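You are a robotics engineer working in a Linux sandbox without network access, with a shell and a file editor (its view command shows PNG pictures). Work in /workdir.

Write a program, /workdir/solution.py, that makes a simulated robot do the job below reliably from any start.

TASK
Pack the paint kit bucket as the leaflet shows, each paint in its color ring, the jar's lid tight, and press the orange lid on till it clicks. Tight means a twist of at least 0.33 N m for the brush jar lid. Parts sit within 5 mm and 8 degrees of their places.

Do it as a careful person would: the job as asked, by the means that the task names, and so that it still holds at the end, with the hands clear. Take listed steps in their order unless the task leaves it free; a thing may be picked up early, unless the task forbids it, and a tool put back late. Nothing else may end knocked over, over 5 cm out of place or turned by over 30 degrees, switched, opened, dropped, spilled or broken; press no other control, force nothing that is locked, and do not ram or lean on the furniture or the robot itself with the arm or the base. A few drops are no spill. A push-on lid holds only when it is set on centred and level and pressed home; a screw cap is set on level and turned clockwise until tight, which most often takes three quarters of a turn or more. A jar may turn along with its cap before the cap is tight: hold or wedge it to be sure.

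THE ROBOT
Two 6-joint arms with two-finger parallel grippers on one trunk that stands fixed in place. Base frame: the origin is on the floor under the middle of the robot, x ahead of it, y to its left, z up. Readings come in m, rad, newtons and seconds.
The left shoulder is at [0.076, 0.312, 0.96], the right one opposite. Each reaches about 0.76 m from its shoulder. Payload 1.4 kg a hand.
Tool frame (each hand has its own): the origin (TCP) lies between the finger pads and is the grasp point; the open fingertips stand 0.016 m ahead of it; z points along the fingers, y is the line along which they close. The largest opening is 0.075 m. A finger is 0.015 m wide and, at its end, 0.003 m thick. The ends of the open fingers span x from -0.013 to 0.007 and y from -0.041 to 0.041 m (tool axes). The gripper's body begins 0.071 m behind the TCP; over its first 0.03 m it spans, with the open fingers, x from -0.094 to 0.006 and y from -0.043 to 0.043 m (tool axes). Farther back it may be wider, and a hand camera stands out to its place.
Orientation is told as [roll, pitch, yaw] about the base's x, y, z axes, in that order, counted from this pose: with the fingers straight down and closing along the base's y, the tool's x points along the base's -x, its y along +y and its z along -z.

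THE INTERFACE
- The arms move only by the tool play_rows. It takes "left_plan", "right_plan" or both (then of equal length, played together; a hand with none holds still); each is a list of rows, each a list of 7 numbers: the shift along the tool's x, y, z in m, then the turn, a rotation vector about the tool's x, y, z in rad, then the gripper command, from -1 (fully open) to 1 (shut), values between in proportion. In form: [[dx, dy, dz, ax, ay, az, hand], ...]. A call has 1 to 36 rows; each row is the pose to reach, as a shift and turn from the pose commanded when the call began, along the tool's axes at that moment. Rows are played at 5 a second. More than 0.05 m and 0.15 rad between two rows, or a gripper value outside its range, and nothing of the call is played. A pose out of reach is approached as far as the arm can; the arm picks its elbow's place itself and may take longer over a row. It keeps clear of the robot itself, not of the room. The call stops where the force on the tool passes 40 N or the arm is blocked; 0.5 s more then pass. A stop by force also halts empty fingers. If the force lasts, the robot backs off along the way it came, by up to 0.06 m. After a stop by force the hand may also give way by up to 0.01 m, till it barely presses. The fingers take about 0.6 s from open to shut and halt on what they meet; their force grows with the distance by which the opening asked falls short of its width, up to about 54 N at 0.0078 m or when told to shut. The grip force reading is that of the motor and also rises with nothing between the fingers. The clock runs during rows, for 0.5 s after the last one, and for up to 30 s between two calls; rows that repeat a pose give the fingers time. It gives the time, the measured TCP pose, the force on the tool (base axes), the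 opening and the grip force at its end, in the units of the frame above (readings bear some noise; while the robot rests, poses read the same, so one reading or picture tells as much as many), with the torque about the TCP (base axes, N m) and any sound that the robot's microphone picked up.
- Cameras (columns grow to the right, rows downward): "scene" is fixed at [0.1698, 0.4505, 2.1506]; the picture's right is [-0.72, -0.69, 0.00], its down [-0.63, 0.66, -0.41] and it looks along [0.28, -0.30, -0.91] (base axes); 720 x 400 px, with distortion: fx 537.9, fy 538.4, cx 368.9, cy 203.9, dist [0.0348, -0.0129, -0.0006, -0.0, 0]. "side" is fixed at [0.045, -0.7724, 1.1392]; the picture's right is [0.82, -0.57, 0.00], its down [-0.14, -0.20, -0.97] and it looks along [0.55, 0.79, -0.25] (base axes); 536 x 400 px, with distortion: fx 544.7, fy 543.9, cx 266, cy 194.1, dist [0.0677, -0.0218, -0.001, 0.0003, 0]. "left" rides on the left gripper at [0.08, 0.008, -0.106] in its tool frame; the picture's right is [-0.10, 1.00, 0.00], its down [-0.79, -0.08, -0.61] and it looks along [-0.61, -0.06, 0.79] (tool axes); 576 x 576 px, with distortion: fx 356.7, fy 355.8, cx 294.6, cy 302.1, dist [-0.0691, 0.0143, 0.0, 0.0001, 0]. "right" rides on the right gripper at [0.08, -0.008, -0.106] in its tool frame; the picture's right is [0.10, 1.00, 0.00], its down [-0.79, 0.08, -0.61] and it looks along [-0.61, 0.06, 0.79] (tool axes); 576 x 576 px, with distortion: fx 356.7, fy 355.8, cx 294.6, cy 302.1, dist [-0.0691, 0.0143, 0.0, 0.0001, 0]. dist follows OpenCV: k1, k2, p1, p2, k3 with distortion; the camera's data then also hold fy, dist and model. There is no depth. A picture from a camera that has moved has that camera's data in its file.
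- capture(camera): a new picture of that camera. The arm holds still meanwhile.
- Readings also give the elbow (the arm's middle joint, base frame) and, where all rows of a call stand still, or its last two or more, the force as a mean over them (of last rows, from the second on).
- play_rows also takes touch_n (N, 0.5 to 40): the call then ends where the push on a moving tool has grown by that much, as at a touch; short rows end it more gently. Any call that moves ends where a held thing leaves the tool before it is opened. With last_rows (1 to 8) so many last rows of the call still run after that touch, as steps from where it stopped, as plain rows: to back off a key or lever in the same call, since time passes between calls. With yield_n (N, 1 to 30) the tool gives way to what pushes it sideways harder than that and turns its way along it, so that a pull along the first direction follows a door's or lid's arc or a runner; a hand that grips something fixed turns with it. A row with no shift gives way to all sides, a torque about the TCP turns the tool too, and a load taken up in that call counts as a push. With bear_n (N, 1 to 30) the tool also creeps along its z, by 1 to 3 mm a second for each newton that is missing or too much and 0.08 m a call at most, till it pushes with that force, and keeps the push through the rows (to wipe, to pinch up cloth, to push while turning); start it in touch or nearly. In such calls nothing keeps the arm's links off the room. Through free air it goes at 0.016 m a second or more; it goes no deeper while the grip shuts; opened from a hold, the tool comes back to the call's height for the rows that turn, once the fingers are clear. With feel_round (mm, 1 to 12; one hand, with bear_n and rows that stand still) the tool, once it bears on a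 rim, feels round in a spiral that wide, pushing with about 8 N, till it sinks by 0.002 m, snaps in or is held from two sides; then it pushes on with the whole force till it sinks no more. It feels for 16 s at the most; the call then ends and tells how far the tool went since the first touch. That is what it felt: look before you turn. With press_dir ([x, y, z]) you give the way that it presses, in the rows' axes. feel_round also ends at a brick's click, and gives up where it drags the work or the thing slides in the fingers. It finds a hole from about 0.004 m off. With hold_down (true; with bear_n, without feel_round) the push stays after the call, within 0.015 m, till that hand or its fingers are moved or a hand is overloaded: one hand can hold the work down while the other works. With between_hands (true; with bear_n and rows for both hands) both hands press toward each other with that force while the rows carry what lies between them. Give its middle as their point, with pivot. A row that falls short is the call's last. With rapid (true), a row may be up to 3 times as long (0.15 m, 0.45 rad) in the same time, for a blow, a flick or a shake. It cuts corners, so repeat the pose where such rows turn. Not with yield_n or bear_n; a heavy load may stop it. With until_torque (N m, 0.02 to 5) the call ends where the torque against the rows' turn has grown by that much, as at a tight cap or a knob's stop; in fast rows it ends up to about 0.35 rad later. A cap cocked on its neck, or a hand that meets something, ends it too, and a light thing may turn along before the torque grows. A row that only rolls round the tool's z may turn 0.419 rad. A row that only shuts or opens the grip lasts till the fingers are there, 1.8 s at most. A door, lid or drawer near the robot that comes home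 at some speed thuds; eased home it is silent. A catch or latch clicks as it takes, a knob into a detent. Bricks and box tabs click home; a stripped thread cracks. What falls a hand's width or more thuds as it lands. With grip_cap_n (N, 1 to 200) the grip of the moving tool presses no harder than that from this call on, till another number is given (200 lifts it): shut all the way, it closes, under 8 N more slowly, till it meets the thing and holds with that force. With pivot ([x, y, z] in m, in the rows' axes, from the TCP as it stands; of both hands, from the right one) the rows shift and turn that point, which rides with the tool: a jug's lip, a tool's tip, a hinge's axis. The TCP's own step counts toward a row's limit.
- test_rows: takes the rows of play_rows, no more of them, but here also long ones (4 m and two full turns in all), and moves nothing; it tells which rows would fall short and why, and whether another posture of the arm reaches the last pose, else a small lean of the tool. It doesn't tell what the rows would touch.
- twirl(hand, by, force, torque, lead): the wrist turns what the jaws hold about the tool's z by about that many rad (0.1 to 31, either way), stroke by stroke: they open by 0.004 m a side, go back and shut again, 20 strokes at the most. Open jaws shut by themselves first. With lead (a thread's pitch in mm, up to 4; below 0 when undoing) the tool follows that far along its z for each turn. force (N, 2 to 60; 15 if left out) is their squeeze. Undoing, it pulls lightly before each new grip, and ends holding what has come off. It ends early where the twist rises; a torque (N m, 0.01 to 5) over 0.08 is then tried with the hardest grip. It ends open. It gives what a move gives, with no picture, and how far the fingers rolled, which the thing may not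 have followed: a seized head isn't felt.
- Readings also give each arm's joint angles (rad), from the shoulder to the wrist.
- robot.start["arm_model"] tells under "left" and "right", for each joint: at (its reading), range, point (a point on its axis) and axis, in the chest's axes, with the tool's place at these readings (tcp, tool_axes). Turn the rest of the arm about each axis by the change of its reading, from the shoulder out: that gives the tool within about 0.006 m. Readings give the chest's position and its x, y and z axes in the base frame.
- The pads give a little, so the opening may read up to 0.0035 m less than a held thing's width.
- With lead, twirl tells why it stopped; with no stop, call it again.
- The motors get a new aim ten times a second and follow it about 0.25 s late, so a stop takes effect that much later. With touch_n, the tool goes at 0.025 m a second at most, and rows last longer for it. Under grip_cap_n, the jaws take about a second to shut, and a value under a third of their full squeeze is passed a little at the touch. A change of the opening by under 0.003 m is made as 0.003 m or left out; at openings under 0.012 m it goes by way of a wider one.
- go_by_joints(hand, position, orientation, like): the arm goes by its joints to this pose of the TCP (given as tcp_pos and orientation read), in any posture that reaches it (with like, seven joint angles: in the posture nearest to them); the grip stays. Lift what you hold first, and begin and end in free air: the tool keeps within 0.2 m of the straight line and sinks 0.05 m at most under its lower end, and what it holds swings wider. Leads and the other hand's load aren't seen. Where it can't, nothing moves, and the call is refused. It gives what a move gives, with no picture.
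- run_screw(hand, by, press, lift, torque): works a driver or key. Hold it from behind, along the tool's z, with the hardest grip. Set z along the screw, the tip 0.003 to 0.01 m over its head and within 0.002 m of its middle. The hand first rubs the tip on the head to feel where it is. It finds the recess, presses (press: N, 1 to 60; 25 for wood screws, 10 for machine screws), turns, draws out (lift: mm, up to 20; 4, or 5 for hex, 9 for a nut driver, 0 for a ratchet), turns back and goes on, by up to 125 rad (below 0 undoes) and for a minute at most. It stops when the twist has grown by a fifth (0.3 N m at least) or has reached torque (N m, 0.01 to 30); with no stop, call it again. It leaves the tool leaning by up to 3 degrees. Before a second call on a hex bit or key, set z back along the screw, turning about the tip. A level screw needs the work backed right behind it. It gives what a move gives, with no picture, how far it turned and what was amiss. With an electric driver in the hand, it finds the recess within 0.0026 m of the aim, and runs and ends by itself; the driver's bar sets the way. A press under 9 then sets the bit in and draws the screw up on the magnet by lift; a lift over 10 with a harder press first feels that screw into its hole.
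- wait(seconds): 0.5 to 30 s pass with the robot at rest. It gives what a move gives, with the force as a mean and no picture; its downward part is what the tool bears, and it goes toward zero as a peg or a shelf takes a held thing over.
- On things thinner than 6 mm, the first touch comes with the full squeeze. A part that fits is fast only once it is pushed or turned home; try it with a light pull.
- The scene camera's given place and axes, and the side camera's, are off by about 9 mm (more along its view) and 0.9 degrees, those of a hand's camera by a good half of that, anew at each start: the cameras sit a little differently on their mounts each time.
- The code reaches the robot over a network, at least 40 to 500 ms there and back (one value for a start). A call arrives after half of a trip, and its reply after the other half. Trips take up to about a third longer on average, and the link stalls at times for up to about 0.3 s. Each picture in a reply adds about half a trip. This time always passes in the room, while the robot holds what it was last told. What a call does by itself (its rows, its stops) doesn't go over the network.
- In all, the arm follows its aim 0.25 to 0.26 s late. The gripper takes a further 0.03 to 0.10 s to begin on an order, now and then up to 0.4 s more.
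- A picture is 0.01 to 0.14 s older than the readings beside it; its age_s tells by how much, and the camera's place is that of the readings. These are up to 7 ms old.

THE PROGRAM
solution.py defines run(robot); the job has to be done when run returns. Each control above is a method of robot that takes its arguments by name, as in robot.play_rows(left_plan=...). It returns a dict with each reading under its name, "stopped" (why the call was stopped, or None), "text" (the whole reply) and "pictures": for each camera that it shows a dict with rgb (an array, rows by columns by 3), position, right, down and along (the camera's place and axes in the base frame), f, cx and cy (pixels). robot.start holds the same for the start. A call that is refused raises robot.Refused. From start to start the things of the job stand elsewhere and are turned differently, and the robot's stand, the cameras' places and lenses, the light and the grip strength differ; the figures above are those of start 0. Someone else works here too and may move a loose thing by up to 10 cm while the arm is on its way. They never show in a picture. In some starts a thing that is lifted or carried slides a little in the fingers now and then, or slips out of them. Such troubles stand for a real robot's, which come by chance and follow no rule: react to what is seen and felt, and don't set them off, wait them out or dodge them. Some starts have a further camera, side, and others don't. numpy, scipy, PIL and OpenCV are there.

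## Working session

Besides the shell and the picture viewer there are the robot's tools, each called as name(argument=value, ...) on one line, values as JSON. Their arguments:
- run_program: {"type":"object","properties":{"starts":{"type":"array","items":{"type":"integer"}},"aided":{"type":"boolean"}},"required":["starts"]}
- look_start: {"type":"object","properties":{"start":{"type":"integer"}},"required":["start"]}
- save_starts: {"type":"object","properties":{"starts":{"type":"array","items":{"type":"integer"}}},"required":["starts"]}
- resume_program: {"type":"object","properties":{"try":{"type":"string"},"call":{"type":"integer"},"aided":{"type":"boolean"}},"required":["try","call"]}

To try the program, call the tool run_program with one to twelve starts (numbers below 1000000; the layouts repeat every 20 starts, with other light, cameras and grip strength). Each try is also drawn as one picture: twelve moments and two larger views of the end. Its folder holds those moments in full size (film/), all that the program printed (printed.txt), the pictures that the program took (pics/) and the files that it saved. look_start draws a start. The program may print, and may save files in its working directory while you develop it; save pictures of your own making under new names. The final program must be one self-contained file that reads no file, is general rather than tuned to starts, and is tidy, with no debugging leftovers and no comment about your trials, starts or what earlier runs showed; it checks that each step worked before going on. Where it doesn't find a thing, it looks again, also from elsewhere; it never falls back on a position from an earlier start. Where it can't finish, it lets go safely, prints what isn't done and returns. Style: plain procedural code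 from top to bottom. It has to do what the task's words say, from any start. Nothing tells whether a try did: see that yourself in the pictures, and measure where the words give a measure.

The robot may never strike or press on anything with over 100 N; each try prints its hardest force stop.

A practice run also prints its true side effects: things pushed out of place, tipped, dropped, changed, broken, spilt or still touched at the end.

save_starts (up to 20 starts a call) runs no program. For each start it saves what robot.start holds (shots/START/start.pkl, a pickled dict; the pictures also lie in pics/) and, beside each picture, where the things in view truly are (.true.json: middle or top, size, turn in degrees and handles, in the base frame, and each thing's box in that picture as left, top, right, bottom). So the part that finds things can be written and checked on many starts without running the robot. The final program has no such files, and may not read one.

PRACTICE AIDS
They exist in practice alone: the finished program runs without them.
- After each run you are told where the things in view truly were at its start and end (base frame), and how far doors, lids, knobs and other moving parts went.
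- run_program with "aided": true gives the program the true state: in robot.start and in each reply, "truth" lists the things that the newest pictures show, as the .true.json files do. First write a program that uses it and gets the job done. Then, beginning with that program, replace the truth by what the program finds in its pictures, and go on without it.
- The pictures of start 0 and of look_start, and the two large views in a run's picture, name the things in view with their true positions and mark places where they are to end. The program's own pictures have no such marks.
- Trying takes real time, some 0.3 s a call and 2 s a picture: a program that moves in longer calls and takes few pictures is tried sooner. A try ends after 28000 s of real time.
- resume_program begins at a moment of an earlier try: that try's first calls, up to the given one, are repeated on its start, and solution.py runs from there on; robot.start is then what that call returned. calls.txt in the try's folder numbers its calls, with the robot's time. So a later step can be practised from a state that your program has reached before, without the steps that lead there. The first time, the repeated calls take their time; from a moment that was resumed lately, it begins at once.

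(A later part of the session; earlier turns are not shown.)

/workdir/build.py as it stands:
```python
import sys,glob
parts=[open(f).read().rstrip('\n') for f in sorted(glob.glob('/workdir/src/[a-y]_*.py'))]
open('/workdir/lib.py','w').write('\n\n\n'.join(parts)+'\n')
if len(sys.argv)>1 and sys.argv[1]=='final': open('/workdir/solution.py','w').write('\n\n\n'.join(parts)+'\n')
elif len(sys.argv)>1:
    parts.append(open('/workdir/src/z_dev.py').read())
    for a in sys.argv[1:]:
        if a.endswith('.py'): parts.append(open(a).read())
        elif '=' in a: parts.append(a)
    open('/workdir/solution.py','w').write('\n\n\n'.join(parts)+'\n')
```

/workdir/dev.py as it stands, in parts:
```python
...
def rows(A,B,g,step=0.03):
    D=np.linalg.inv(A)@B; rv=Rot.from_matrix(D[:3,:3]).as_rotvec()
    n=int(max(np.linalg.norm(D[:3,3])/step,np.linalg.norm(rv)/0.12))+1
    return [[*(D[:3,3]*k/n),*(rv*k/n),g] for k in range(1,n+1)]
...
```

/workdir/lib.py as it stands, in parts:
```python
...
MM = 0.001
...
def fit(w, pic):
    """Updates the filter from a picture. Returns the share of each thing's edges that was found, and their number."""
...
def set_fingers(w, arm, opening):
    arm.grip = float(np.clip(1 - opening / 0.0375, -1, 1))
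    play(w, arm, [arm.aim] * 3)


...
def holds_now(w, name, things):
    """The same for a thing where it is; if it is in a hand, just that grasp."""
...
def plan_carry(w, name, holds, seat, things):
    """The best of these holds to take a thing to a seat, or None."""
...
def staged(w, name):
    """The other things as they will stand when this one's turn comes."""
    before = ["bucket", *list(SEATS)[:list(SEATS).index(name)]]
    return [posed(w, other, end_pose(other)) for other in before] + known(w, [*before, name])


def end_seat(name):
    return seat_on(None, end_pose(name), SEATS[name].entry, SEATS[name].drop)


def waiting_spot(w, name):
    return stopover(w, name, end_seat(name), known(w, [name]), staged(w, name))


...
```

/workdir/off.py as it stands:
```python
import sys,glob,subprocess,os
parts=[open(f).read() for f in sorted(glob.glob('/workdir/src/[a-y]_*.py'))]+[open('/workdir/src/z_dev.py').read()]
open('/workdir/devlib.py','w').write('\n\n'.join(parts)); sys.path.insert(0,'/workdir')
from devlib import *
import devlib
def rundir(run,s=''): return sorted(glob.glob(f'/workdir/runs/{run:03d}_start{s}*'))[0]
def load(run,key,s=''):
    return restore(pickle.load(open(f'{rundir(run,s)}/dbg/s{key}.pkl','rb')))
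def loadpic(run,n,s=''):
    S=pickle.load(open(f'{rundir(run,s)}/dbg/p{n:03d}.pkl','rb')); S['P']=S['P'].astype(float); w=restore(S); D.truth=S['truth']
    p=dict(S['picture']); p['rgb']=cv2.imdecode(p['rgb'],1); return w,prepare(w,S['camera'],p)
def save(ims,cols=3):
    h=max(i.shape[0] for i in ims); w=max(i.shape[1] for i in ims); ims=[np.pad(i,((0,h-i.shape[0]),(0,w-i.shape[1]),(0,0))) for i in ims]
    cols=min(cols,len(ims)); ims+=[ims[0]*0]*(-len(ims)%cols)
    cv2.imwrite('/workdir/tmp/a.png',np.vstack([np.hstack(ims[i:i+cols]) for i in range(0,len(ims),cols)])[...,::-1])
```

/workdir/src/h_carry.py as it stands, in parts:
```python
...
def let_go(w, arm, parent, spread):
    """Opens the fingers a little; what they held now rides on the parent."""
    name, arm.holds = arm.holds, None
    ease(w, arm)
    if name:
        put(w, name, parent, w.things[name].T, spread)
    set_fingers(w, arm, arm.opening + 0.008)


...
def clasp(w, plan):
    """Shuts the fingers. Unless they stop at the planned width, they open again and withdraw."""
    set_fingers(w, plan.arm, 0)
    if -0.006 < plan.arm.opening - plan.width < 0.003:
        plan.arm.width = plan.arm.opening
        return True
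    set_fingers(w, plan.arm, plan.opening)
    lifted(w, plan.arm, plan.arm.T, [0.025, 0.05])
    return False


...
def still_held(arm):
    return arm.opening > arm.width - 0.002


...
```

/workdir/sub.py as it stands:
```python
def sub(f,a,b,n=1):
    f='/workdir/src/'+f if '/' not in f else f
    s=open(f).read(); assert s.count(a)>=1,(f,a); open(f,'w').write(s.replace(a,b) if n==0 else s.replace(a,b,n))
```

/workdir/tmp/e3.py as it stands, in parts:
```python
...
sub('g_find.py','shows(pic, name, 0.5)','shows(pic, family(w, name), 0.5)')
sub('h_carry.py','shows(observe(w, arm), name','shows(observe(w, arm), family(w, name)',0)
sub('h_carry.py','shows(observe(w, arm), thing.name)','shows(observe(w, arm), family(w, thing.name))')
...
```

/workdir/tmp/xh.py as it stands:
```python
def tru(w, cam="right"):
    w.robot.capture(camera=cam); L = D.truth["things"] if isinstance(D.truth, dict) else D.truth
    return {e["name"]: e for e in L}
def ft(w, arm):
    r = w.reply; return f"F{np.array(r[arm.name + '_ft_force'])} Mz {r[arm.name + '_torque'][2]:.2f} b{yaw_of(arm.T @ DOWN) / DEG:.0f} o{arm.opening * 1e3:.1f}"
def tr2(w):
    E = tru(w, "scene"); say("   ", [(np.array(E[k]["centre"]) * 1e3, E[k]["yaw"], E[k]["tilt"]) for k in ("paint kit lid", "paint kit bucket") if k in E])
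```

View /workdir/tmp/a.png

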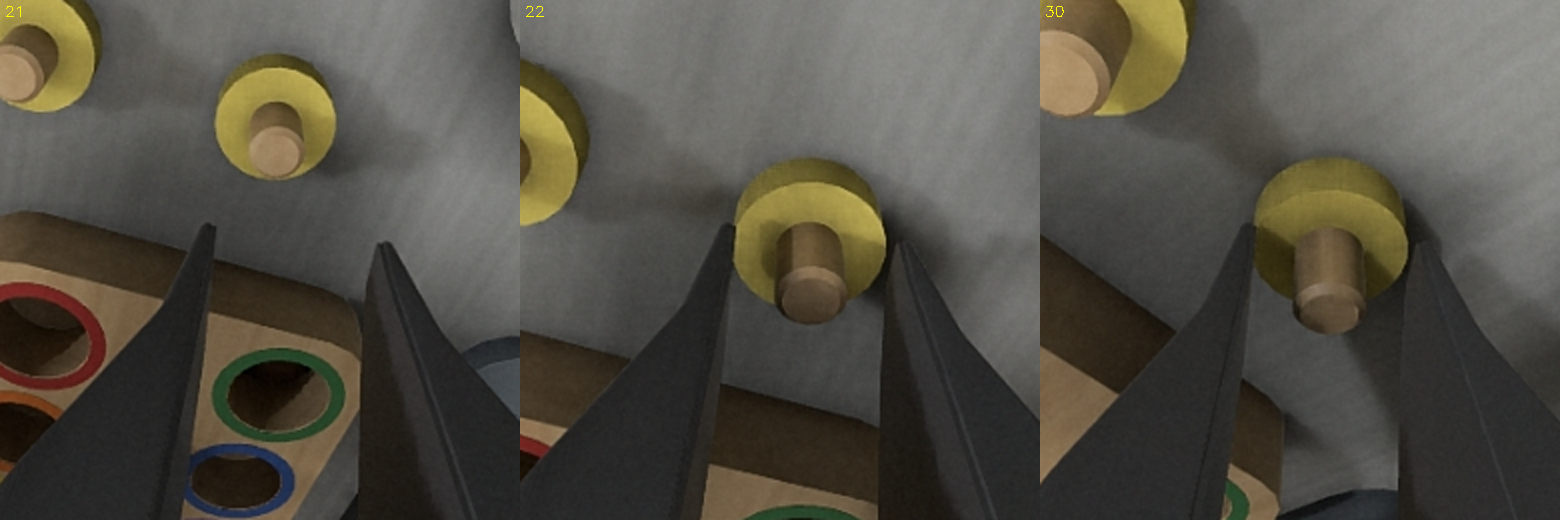

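```bash
cd /workdir; cat > tmp/e4.py <<'E'
import sys; sys.path.insert(0,'/workdir')
from sub import sub
sub('h_carry.py','''    if -0.006 < plan.arm.opening - plan.width < 0.003:
        plan.arm.width = plan.arm.opening
''','''    if max(plan.width - 0.008, MM) < plan.arm.opening < plan.width + 0.003:
        plan.arm.width, plan.arm.shut = plan.width, plan.arm.opening
''')
sub('h_carry.py','arm.opening > arm.width - 0.002','arm.opening > max(arm.shut - 0.003, MM)')
sub('h_carry.py','set_fingers(w, arm, arm.opening + 0.008)','set_fingers(w, arm, arm.width + 0.007)')
E
python tmp/e4.py; cat > tmp/prof.py <<'E'
import sys; sys.path.insert(0,'/workdir')
from off import *
import cProfile,pstats
def prof(f,n=12):
    p=cProfile.Profile(); t=time.time(); c=time.process_time(); p.runcall(f); print('wall',round(time.time()-t,2),'cpu',round(time.process_time()-c,2))
    s=pstats.Stats(p); rows=sorted(s.stats.items(),key=lambda kv:-kv[1][3])
    print('; '.join(f"{k[2]} {v[0]}x {v[3]:.2f}/{v[2]:.2f}" for k,v in rows[1:n]))
w,pic=loadpic(23,22,1); print(len(w.x)); prof(lambda: fit(w,pic),16)
w,pic=loadpic(22,107); prof(lambda: fit(w,pic),16)
w=load(23,0,1); prof(lambda: waiting_spot(w,'brush 1'),14)
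prof(lambda: waiting_spot(w,'cap'),14)
then=staged(w,'red'); prof(lambda: plan_carry(w,'red',holds_now(w,'red',then),end_seat('red'),then),14)
E
python tmp/prof.py; OMP_NUM_THREADS=1 OPENBLAS_NUM_THREADS=1 python tmp/prof.py | grep wall; ./lg 23 2 | grep -E "STEP|survey" | cut -c1-60; ./lg 23 2 | grep survey | rev | cut -c1-10 | rev
```

```text
198
wall 0.4 cpu 0.54
fit 1x 0.40/0.01; visible_edges 20x 0.22/0.00; rough_fit 1x 0.21/0.00; edges_of 88x 0.14/0.02; node_of 463x 0.10/0.00; refresh 22x 0.08/0.00; outline 386x 0.08/0.04; cast 9x 0.06/0.01; follow 664x 0.05/0.01; __getitem__ 3760x 0.05/0.04; cross 1131x 0.05/0.01; best_twist 5x 0.03/0.00; moveaxis 3393x 0.03/0.01; bends 67x 0.03/0.00; likeness 5x 0.03/0.00
wall 0.35 cpu 0.57
fit 1x 0.35/0.01; visible_edges 12x 0.22/0.00; rough_fit 1x 0.13/0.00; edges_of 80x 0.13/0.02; node_of 295x 0.07/0.00; cast 4x 0.07/0.01; outline 341x 0.07/0.03; refresh 14x 0.06/0.00; span 138x 0.05/0.02; __getitem__ 2906x 0.04/0.03; follow 508x 0.04/0.01; cross 801x 0.04/0.01; <method 'reduce' of 'numpy.ufunc' objects> 2131x 0.02/0.02; best_twist 1x 0.02/0.00; moveaxis 2403x 0.02/0.01
wall 3.44 cpu 4.6
waiting_spot 1x 3.44/0.00; stopover 1x 3.44/0.00; room 164x 2.64/0.51; merits 59x 2.45/0.01; clearance 160x 1.80/0.00; holds_on 12x 1.49/0.00; outside 3218x 1.11/0.44; <method 'reduce' of 'numpy.ufunc' objects> 22387x 1.11/1.11; plan_carry 23x 0.99/0.00; leaving 35x 0.99/0.00; free_spots 2x 0.96/0.01; reach 88x 0.62/0.00; solve 88x 0.50/0.05
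wall 13.35 cpu 22.05
waiting_spot 1x 13.35/0.00; stopover 1x 13.35/0.00; merits 61x 13.06/0.01; room 208x 11.77/1.86; clearance 204x 11.74/0.01; plan_carry 23x 7.19/0.00; leaving 37x 7.19/0.00; outside 3779x 6.80/2.56; holds_on 12x 5.91/0.00; <method 'reduce' of 'numpy.ufunc' objects> 25031x 5.42/5.42; <method 'max' of 'numpy.ndarray' objects> 8461x 2.80/0.01; _amax 8461x 2.79/0.00; apply 6614x 1.58/1.58
wall 2.14 cpu 4.07
merits 8x 2.13/0.00; clearance 32x 1.93/0.00; room 32x 1.90/0.28; plan_carry 1x 1.79/0.00; leaving 2x 1.79/0.00; outside 757x 1.18/0.44; <method 'reduce' of 'numpy.ufunc' objects> 4204x 0.90/0.90; <method 'max' of 'numpy.ndarray' objects> 1569x 0.48/0.00; _amax 1569x 0.48/0.00; holds_now 1x 0.34/0.00; holds_on 1x 0.34/0.00; norm 1229x 0.25/0.00; norm 1229x 0.25/0.04
wall 0.44 cpu 0.44
wall 0.64 cpu 0.64
wall 3.72 cpu 3.72
wall 12.93 cpu 12.93
wall 1.98 cpu 1.98
[11] survey mat[597. -5.6] lid[674.8 284.1] caddy[509.2 -292
[11] == STEP 0 clea brush 1 real 117
[34] == STEP 1 clea brush 2 real 165
[68] == STEP 2 clea cap real 209
[68] == STEP 3 clea dauber 1 real 210
 say(f"== STEP {i} {action.__name__[:4]} {name} real {time.tbash: rev: command not found
bash: rev: command not found
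```

```bash
cd /workdir; python build.py dev VERB=1 tmp/xh.py; cat > sm <<'E'
#!/bin/bash
# sm run [start]: compact summary of a log
for d in /workdir/runs/$(printf %03d $1)_start${2:-*}; do echo "#### $d"; python3 - $d/dbg/log.txt <<'P'
import sys,re
o=''
for l in open(sys.argv[1]):
    m=re.match(r'\[(\d+)\] +(.*)',l)
    if not m: continue
    c,t=m.groups()
    if t.startswith('== STEP'):
        p=t.split()
        if o.endswith('] '): o=o[:o.rfind('\n')]
        o+=f"\n{p[2]} {' '.join(p[4:-2])} [{c}] "
    elif t.startswith('take') and ' at ' in t: p=t.split(); o+=f"{p[-7][0].upper()}{p[-3]}/{p[-1]} "
    elif t=='take -> False': o+=f'TAKE-FAIL[{c}] '
    elif t=='set_down -> False': o+=f'SET-FAIL[{c}] '
    elif t.startswith('lower'): o+='x' if 'False' in t else 'v '
    elif t.startswith('set ') and 'None' in t: o+='->('+' '.join(x.split('.')[0] for x in re.findall(r'-?[\d.]+',t[t.index('['):])[:2])+') '
    elif t.startswith('hunt') and '->' not in t: o+=t+' '
    elif t.startswith('!'): o+='{'+t[2:70]+'} '
    elif t.startswith(('END','NOTE')): o+=t+' '
    elif t.startswith(('Trace','~')) : o+='ERR '
print(o); L=open(sys.argv[1]).read().split('\n'); print(*[l for l in L if 'Error' in l][-1:])
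P
done
E
chmod +x sm; ./sm 23 3
```

```text
#### /workdir/runs/023_start3

0 brush 1 [11] R21/90 ->(449 -430) v 
1 brush 2 [45] R0/89 ->(401 -323) v 
3 dauber 1 [66] L30/-28 TAKE-FAIL[83] hunt bucket L30/-28 TAKE-FAIL[104] hunt bucket hunt dauber 1 L30/-28 TAKE-FAIL[126] L30/-28 TAKE-FAIL[139] L30/-28 TAKE-FAIL[155] L30/-28 TAKE-FAIL[167] L30/-28 TAKE-FAIL[179] hunt dauber 1 L30/-28 TAKE-FAIL[195] END real 543 
RuntimeError: the dauber 1 could not be brought to its place
```

run_program(starts=[1,2,3,4], aided=true)

```text
start 1: the program ran to its end; ended at 703 s after 338 calls; force stops 0; side effects: kit jar lid is still touched; picture: runs/024_start1/film.png
truly, at the start (base frame, m): paint caddy middle [0.505, -0.29, 0.791], turned -90.0 degrees; travel paint middle [0.455, 0.253, 0.79], turned -16.0 degrees; travel paint middle [0.525, 0.385, 0.79], turned 95.0 degrees; travel paint middle [0.455, 0.385, 0.79], turned -90.0 degrees; travel paint middle [0.525, 0.253, 0.79], turned 169.0 degrees; travel paint middle [0.455, 0.187, 0.79], turned 21.0 degrees; travel paint middle [0.455, 0.319, 0.79], turned -53.0 degrees; varnish bottle middle [0.525, 0.319, 0.79], turned -10.0 degrees; brush jar middle [0.525, 0.187, 0.787], turned -90.0 degrees; brush tray middle [0.68, -0.295, 0.766], turned -90.0 degrees; short foam brush middle [0.445, -0.01, 0.757], turned -90.0 degrees; sponge dauber middle [0.45, -0.14, 0.764], turned -90.0 degrees; short foam brush middle [0.5, -0.01, 0.757], turned -90.0 degrees; sponge dauber middle [0.515, -0.14, 0.764], turned -90.0 degrees; brush jar lid middle [0.455, 0.13, 0.757], turned -90.0 degrees; paint kit lid middle [0.665, 0.285, 0.768], turned -90.0 degrees
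truly, at the end (base frame, m): paint caddy middle [0.462, -0.028, 0.795], turned -89.0 degrees; travel paint middle [0.455, 0.253, 0.79], turned -16.0 degrees; travel paint middle [0.525, 0.385, 0.79], turned 95.0 degrees; travel paint middle [0.455, 0.385, 0.79], turned -90.0 degrees; travel paint middle [0.525, 0.253, 0.79], turned 169.0 degrees; travel paint middle [0.455, 0.187, 0.79], turned 20.0 degrees; travel paint middle [0.455, 0.319, 0.79], turned -53.0 degrees; varnish bottle middle [0.525, 0.319, 0.79], turned -10.0 degrees; brush jar middle [0.427, -0.095, 0.795], turned 143.0 degrees; brush tray middle [0.68, -0.295, 0.766], turned -90.0 degrees; short foam brush middle [0.452, -0.429, 0.757], turned -179.0 degrees; sponge dauber middle [0.57, -0.433, 0.764], turned -64.0 degrees; short foam brush middle [0.414, -0.289, 0.757], turned -88.0 degrees; sponge dauber middle [0.412, -0.396, 0.764], turned -7.0 degrees; brush jar lid middle [0.471, 0.009, 0.932], turned -13.0 degrees; paint kit lid middle [0.665, 0.285, 0.768], turned -90.0 degrees
[338 703s] olution.py", line 1780, in run
    say(f"== STEP {i} {action.__name__[:4]} {name} real {time.time() - D.t0:.0f}"); action(w, name)
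                                                                                    ~~~~~~^^^^^^^^^
  File "solution.py", line 1662, in pack
    carry(w, name, seat_for)
    ~~~~~^^^^^^^^^^^^^^^^^^^
  File "solution.py", line 1473, in carry
    raise RuntimeError(f"the {name} could not be brought to its place")
RuntimeError: the cap could not be brought to its place

[338 703s] END real 658

start 2: the program ran to its end; ended at 557 s after 309 calls; force stops 0; side effects: kit jar lid is still touched; picture: runs/024_start2/film.png
truly, at the start (base frame, m): paint caddy middle [0.505, -0.29, 0.791], turned -90.0 degrees; travel paint middle [0.455, 0.253, 0.79], turned -16.0 degrees; travel paint middle [0.525, 0.385, 0.79], turned 95.0 degrees; travel paint middle [0.455, 0.385, 0.79], turned -90.0 degrees; travel paint middle [0.525, 0.253, 0.79], turned 169.0 degrees; travel paint middle [0.455, 0.187, 0.79], turned 21.0 degrees; travel paint middle [0.455, 0.319, 0.79], turned -53.0 degrees; varnish bottle middle [0.525, 0.319, 0.79], turned -10.0 degrees; brush jar middle [0.525, 0.187, 0.787], turned -90.0 degrees; brush tray middle [0.68, -0.295, 0.766], turned -90.0 degrees; short foam brush middle [0.445, -0.01, 0.757], turned -90.0 degrees; sponge dauber middle [0.45, -0.14, 0.764], turned -90.0 degrees; short foam brush middle [0.5, -0.01, 0.757], turned -90.0 degrees; sponge dauber middle [0.515, -0.14, 0.764], turned -90.0 degrees; brush jar lid middle [0.455, 0.13, 0.757], turned -90.0 degrees; paint kit lid middle [0.665, 0.285, 0.768], turned -90.0 degrees
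truly, at the end (base frame, m): paint caddy middle [0.456, -0.028, 0.795], turned -89.0 degrees; travel paint middle [0.455, 0.253, 0.79], turned -16.0 degrees; travel paint middle [0.525, 0.385, 0.79], turned 95.0 degrees; travel paint middle [0.455, 0.385, 0.79], turned -90.0 degrees; travel paint middle [0.525, 0.253, 0.79], turned 169.0 degrees; travel paint middle [0.455, 0.187, 0.79], turned 21.0 degrees; travel paint middle [0.455, 0.319, 0.79], turned -53.0 degrees; varnish bottle middle [0.525, 0.319, 0.79], turned -10.0 degrees; brush jar middle [0.422, -0.097, 0.795], turned 146.0 degrees; brush tray middle [0.68, -0.295, 0.766], turned -90.0 degrees; short foam brush middle [0.409, -0.326, 0.757], turned -90.0 degrees; sponge dauber middle [0.573, -0.434, 0.764], turned -94.0 degrees; short foam brush middle [0.455, -0.43, 0.757], turned -180.0 degrees; sponge dauber middle [0.408, 0.106, 0.764], turned -91.0 degrees; brush jar lid middle [0.462, -0.007, 0.931], turned -79.0 degrees; paint kit lid middle [0.665, 0.285, 0.768], turned -90.0 degrees
[309 557s] olution.py", line 1780, in run
    say(f"== STEP {i} {action.__name__[:4]} {name} real {time.time() - D.t0:.0f}"); action(w, name)
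                                                                                    ~~~~~~^^^^^^^^^
  File "solution.py", line 1662, in pack
    carry(w, name, seat_for)
    ~~~~~^^^^^^^^^^^^^^^^^^^
  File "solution.py", line 1473, in carry
    raise RuntimeError(f"the {name} could not be brought to its place")
RuntimeError: the cap could not be brought to its place

[309 557s] END real 558

start 3: the program ran to its end; ended at 425 s after 239 calls; force stops 0; side effects: kit jar is still touched; picture: runs/024_start3/film.png
truly, at the start (base frame, m): paint caddy middle [0.505, -0.29, 0.791], turned -90.0 degrees; travel paint middle [0.455, 0.253, 0.79], turned -16.0 degrees; travel paint middle [0.525, 0.385, 0.79], turned 95.0 degrees; travel paint middle [0.455, 0.385, 0.79], turned -90.0 degrees; travel paint middle [0.525, 0.253, 0.79], turned 169.0 degrees; travel paint middle [0.455, 0.187, 0.79], turned 21.0 degrees; travel paint middle [0.455, 0.319, 0.79], turned -53.0 degrees; varnish bottle middle [0.525, 0.319, 0.79], turned -10.0 degrees; brush jar middle [0.525, 0.187, 0.787], turned -90.0 degrees; brush tray middle [0.68, -0.295, 0.766], turned -90.0 degrees; short foam brush middle [0.445, -0.01, 0.757], turned -90.0 degrees; sponge dauber middle [0.45, -0.14, 0.764], turned -90.0 degrees; short foam brush middle [0.5, -0.01, 0.757], turned -90.0 degrees; sponge dauber middle [0.515, -0.14, 0.764], turned -90.0 degrees; brush jar lid middle [0.455, 0.13, 0.757], turned -90.0 degrees; paint kit lid middle [0.665, 0.285, 0.768], turned -90.0 degrees
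truly, at the end (base frame, m): paint caddy middle [0.465, -0.022, 0.795], turned -89.0 degrees; travel paint middle [0.455, 0.253, 0.79], turned -16.0 degrees; travel paint middle [0.525, 0.385, 0.79], turned 95.0 degrees; travel paint middle [0.455, 0.385, 0.79], turned -90.0 degrees; travel paint middle [0.525, 0.253, 0.79], turned 169.0 degrees; travel paint middle [0.455, 0.187, 0.79], turned 21.0 degrees; travel paint middle [0.455, 0.319, 0.79], turned -53.0 degrees; varnish bottle middle [0.525, 0.319, 0.79], turned -10.0 degrees; brush jar middle [0.482, 0.007, 0.958], turned 170.0 degrees; brush tray middle [0.68, -0.295, 0.766], turned -90.0 degrees; short foam brush middle [0.456, -0.427, 0.757], turned -179.0 degrees; sponge dauber middle [0.573, -0.426, 0.764], turned -16.0 degrees; short foam brush middle [0.409, -0.319, 0.757], turned -90.0 degrees; sponge dauber middle [0.416, -0.178, 0.764], turned -17.0 degrees; brush jar lid middle [0.455, 0.13, 0.757], turned -90.0 degrees; paint kit lid middle [0.665, 0.285, 0.768], turned -90.0 degrees
[239 425s] olution.py", line 1780, in run
    say(f"== STEP {i} {action.__name__[:4]} {name} real {time.time() - D.t0:.0f}"); action(w, name)
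                                                                                    ~~~~~~^^^^^^^^^
  File "solution.py", line 1662, in pack
    carry(w, name, seat_for)
    ~~~~~^^^^^^^^^^^^^^^^^^^
  File "solution.py", line 1473, in carry
    raise RuntimeError(f"the {name} could not be brought to its place")
RuntimeError: the jar could not be brought to its place

[239 425s] END real 455

start 4: the program ran to its end; ended at 457 s after 251 calls; force stops 0; side effects: kit jar is still touched; picture: runs/024_start4/film.png
truly, at the start (base frame, m): paint caddy middle [0.505, -0.29, 0.791], turned -90.0 degrees; travel paint middle [0.455, 0.253, 0.79], turned -16.0 degrees; travel paint middle [0.525, 0.385, 0.79], turned 95.0 degrees; travel paint middle [0.455, 0.385, 0.79], turned -90.0 degrees; travel paint middle [0.525, 0.253, 0.79], turned 169.0 degrees; travel paint middle [0.455, 0.187, 0.79], turned 21.0 degrees; travel paint middle [0.455, 0.319, 0.79], turned -53.0 degrees; varnish bottle middle [0.525, 0.319, 0.79], turned -10.0 degrees; brush jar middle [0.525, 0.187, 0.787], turned -90.0 degrees; brush tray middle [0.68, -0.295, 0.766], turned -90.0 degrees; short foam brush middle [0.445, -0.01, 0.757], turned -90.0 degrees; sponge dauber middle [0.45, -0.14, 0.764], turned -90.0 degrees; short foam brush middle [0.5, -0.01, 0.757], turned -90.0 degrees; sponge dauber middle [0.515, -0.14, 0.764], turned -90.0 degrees; brush jar lid middle [0.455, 0.13, 0.757], turned -90.0 degrees; paint kit lid middle [0.665, 0.285, 0.768], turned -90.0 degrees
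truly, at the end (base frame, m): paint caddy middle [0.456, -0.029, 0.795], turned -88.0 degrees; travel paint middle [0.455, 0.253, 0.79], turned -16.0 degrees; travel paint middle [0.525, 0.385, 0.79], turned 95.0 degrees; travel paint middle [0.455, 0.385, 0.79], turned -90.0 degrees; travel paint middle [0.525, 0.253, 0.79], turned 169.0 degrees; travel paint middle [0.455, 0.187, 0.79], turned 21.0 degrees; travel paint middle [0.455, 0.319, 0.79], turned -53.0 degrees; varnish bottle middle [0.525, 0.319, 0.79], turned -10.0 degrees; brush jar middle [0.471, -0.012, 0.953], turned 161.0 degrees; brush tray middle [0.68, -0.295, 0.766], turned -90.0 degrees; short foam brush middle [0.413, -0.244, 0.757], turned -90.0 degrees; sponge dauber middle [0.412, -0.386, 0.764], turned -83.0 degrees; short foam brush middle [0.453, -0.429, 0.757], turned -178.0 degrees; sponge dauber middle [0.41, 0.167, 0.764], turned -113.0 degrees; brush jar lid middle [0.455, 0.13, 0.757], turned -90.0 degrees; paint kit lid middle [0.665, 0.285, 0.768], turned -90.0 degrees
[251 457s] olution.py", line 1780, in run
    say(f"== STEP {i} {action.__name__[:4]} {name} real {time.time() - D.t0:.0f}"); action(w, name)
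                                                                                    ~~~~~~^^^^^^^^^
  File "solution.py", line 1662, in pack
    carry(w, name, seat_for)
    ~~~~~^^^^^^^^^^^^^^^^^^^
  File "solution.py", line 1473, in carry
    raise RuntimeError(f"the {name} could not be brought to its place")
RuntimeError: the jar could not be brought to its place

[251 457s] END real 449
```

```bash
cd /workdir; ./sm 24
```

```text
#### /workdir/runs/024_start1

0 brush 1 [11] R8/89 ->(442 -438) v 
1 brush 2 [37] R21/90 ->(402 -295) v 
2 cap [73] L8/-60 ->(416 124) v 
3 dauber 1 [93] R0/-84 ->(401 -404) v 
4 dauber 2 [114] R8/3 ->(556 -443) v 
13 bucket [137] R30/-1 ->(455 -30) v 
14 caddy [169] R15/89 v 
15 jar [195] L45/5 TAKE-FAIL[204] hunt jar L45/5 xxxxxxxxxxxxSET-FAIL[276] v 
16 cap [307] L45/-45 SET-FAIL[323] hunt bucket {play_rows {} left hand out of reach, approached as far as the arm ca} SET-FAIL[329] {play_rows {} left hand out of reach, approached as far as the arm ca} SET-FAIL[331] {play_rows {} left hand out of reach, approached as far as the arm ca} SET-FAIL[333] {play_rows {} left hand out of reach, approached as far as the arm ca} SET-FAIL[335] {play_rows {} left hand out of reach, approached as far as the arm ca} SET-FAIL[336] {play_rows {} left hand out of reach, approached as far as the arm ca} SET-FAIL[337] {play_rows {} left hand out of reach, approached as far as the arm ca} SET-FAIL[338] END real 658 
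RuntimeError: the cap could not be brought to its place
#### /workdir/runs/024_start2

0 brush 1 [11] R21/90 ->(456 -432) v 
1 brush 2 [51] R0/89 ->(414 -326) v 
3 dauber 1 [71] R10/-60 ->(417 105) v 
4 dauber 2 [98] R15/3 ->(575 -434) v 
13 bucket [127] L37/-0 TAKE-FAIL[135] hunt bucket L37/-1 ->(455 -30) v 
14 caddy [162] R30/90 v 
15 jar [188] L52/4 TAKE-FAIL[196] hunt jar L45/4 v 
16 cap [231] L22/75 TAKE-FAIL[235] hunt cap L22/75 TAKE-FAIL[243] hunt cap L45/-115 xxxxxxxxxSET-FAIL[296] hunt bucket {play_rows {} left hand out of reach, approached as far as the arm ca} SET-FAIL[303] {play_rows {} left hand out of reach, approached as far as the arm ca} SET-FAIL[305] {play_rows {} left hand out of reach, approached as far as the arm ca} SET-FAIL[307] {play_rows {} left hand out of reach, approached as far as the arm ca} SET-FAIL[308] {play_rows {} left hand out of reach, approached as far as the arm ca} SET-FAIL[309] END real 558 
RuntimeError: the cap could not be brought to its place
#### /workdir/runs/024_start3

0 brush 1 [11] R8/89 ->(450 -432) v 
1 brush 2 [34] R15/89 ->(405 -323) v 
3 dauber 1 [63] R8/1 ->(565 -434) v 
4 dauber 2 [101] R0/-72 ->(411 -181) v 
13 bucket [124] R30/-1 ->(455 -30) v 
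14 caddy [153] R15/89 v 
15 jar [184] L45/-5 xxxxxxxSET-FAIL[226] hunt bucket {play_rows {} left hand out of reach, approached as far as the arm ca} SET-FAIL[233] {play_rows {} left hand out of reach, approached as far as the arm ca} SET-FAIL[234] {play_rows {} left hand out of reach, approached as far as the arm ca} SET-FAIL[235] {play_rows {} left hand out of reach, approached as far as the arm ca} SET-FAIL[236] {play_rows {} left hand out of reach, approached as far as the arm ca} SET-FAIL[237] {play_rows {} left hand out of reach, approached as far as the arm ca} SET-FAIL[238] {play_rows {} left hand out of reach, approached as far as the arm ca} SET-FAIL[239] END real 455 
RuntimeError: the jar could not be brought to its place
#### /workdir/runs/024_start4

0 brush 1 [11] R21/90 ->(451 -431) v 
1 brush 2 [44] R0/89 ->(412 -240) v 
3 dauber 1 [64] R30/37 ->(416 167) v 
4 dauber 2 [83] R8/-6 ->(412 -385) v 
13 bucket [102] L37/-1 TAKE-FAIL[112] hunt bucket L37/-1 TAKE-FAIL[125] hunt bucket L37/-1 TAKE-FAIL[137] hunt bucket L37/-1 ->(455 -30) v 
14 caddy [172] R15/89 v 
15 jar [202] L45/3 xxxxSET-FAIL[238] hunt bucket {play_rows {} left hand out of reach, approached as far as the arm ca} SET-FAIL[245] {play_rows {} left hand out of reach, approached as far as the arm ca} SET-FAIL[246] {play_rows {} left hand out of reach, approached as far as the arm ca} SET-FAIL[247] {play_rows {} left hand out of reach, approached as far as the arm ca} SET-FAIL[248] {play_rows {} left hand out of reach, approached as far as the arm ca} SET-FAIL[249] {play_rows {} left hand out of reach, approached as far as the arm ca} SET-FAIL[250] {play_rows {} left hand out of reach, approached as far as the arm ca} SET-FAIL[251] END real 449 
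RuntimeError: the jar could not be brought to its place
```

```bash
cd /workdir && ls && wc -l src/*.py
```

```text
__pycache__
build.py
dbg
dev.py
devlib.py
lg
lib.py
m.py
off.py
pics
runs
shots
sm
solution.py
src
start0
sub.py
tmp
   88 src/a_geom.py
  177 src/b_shapes.py
  194 src/c_state.py
  347 src/d_sight.py
  182 src/e_move.py
  113 src/f_plan.py
  131 src/g_find.py
  227 src/h_carry.py
  134 src/i_lids.py
   65 src/j_job.py
  106 src/z_dev.py
 1764 total
```

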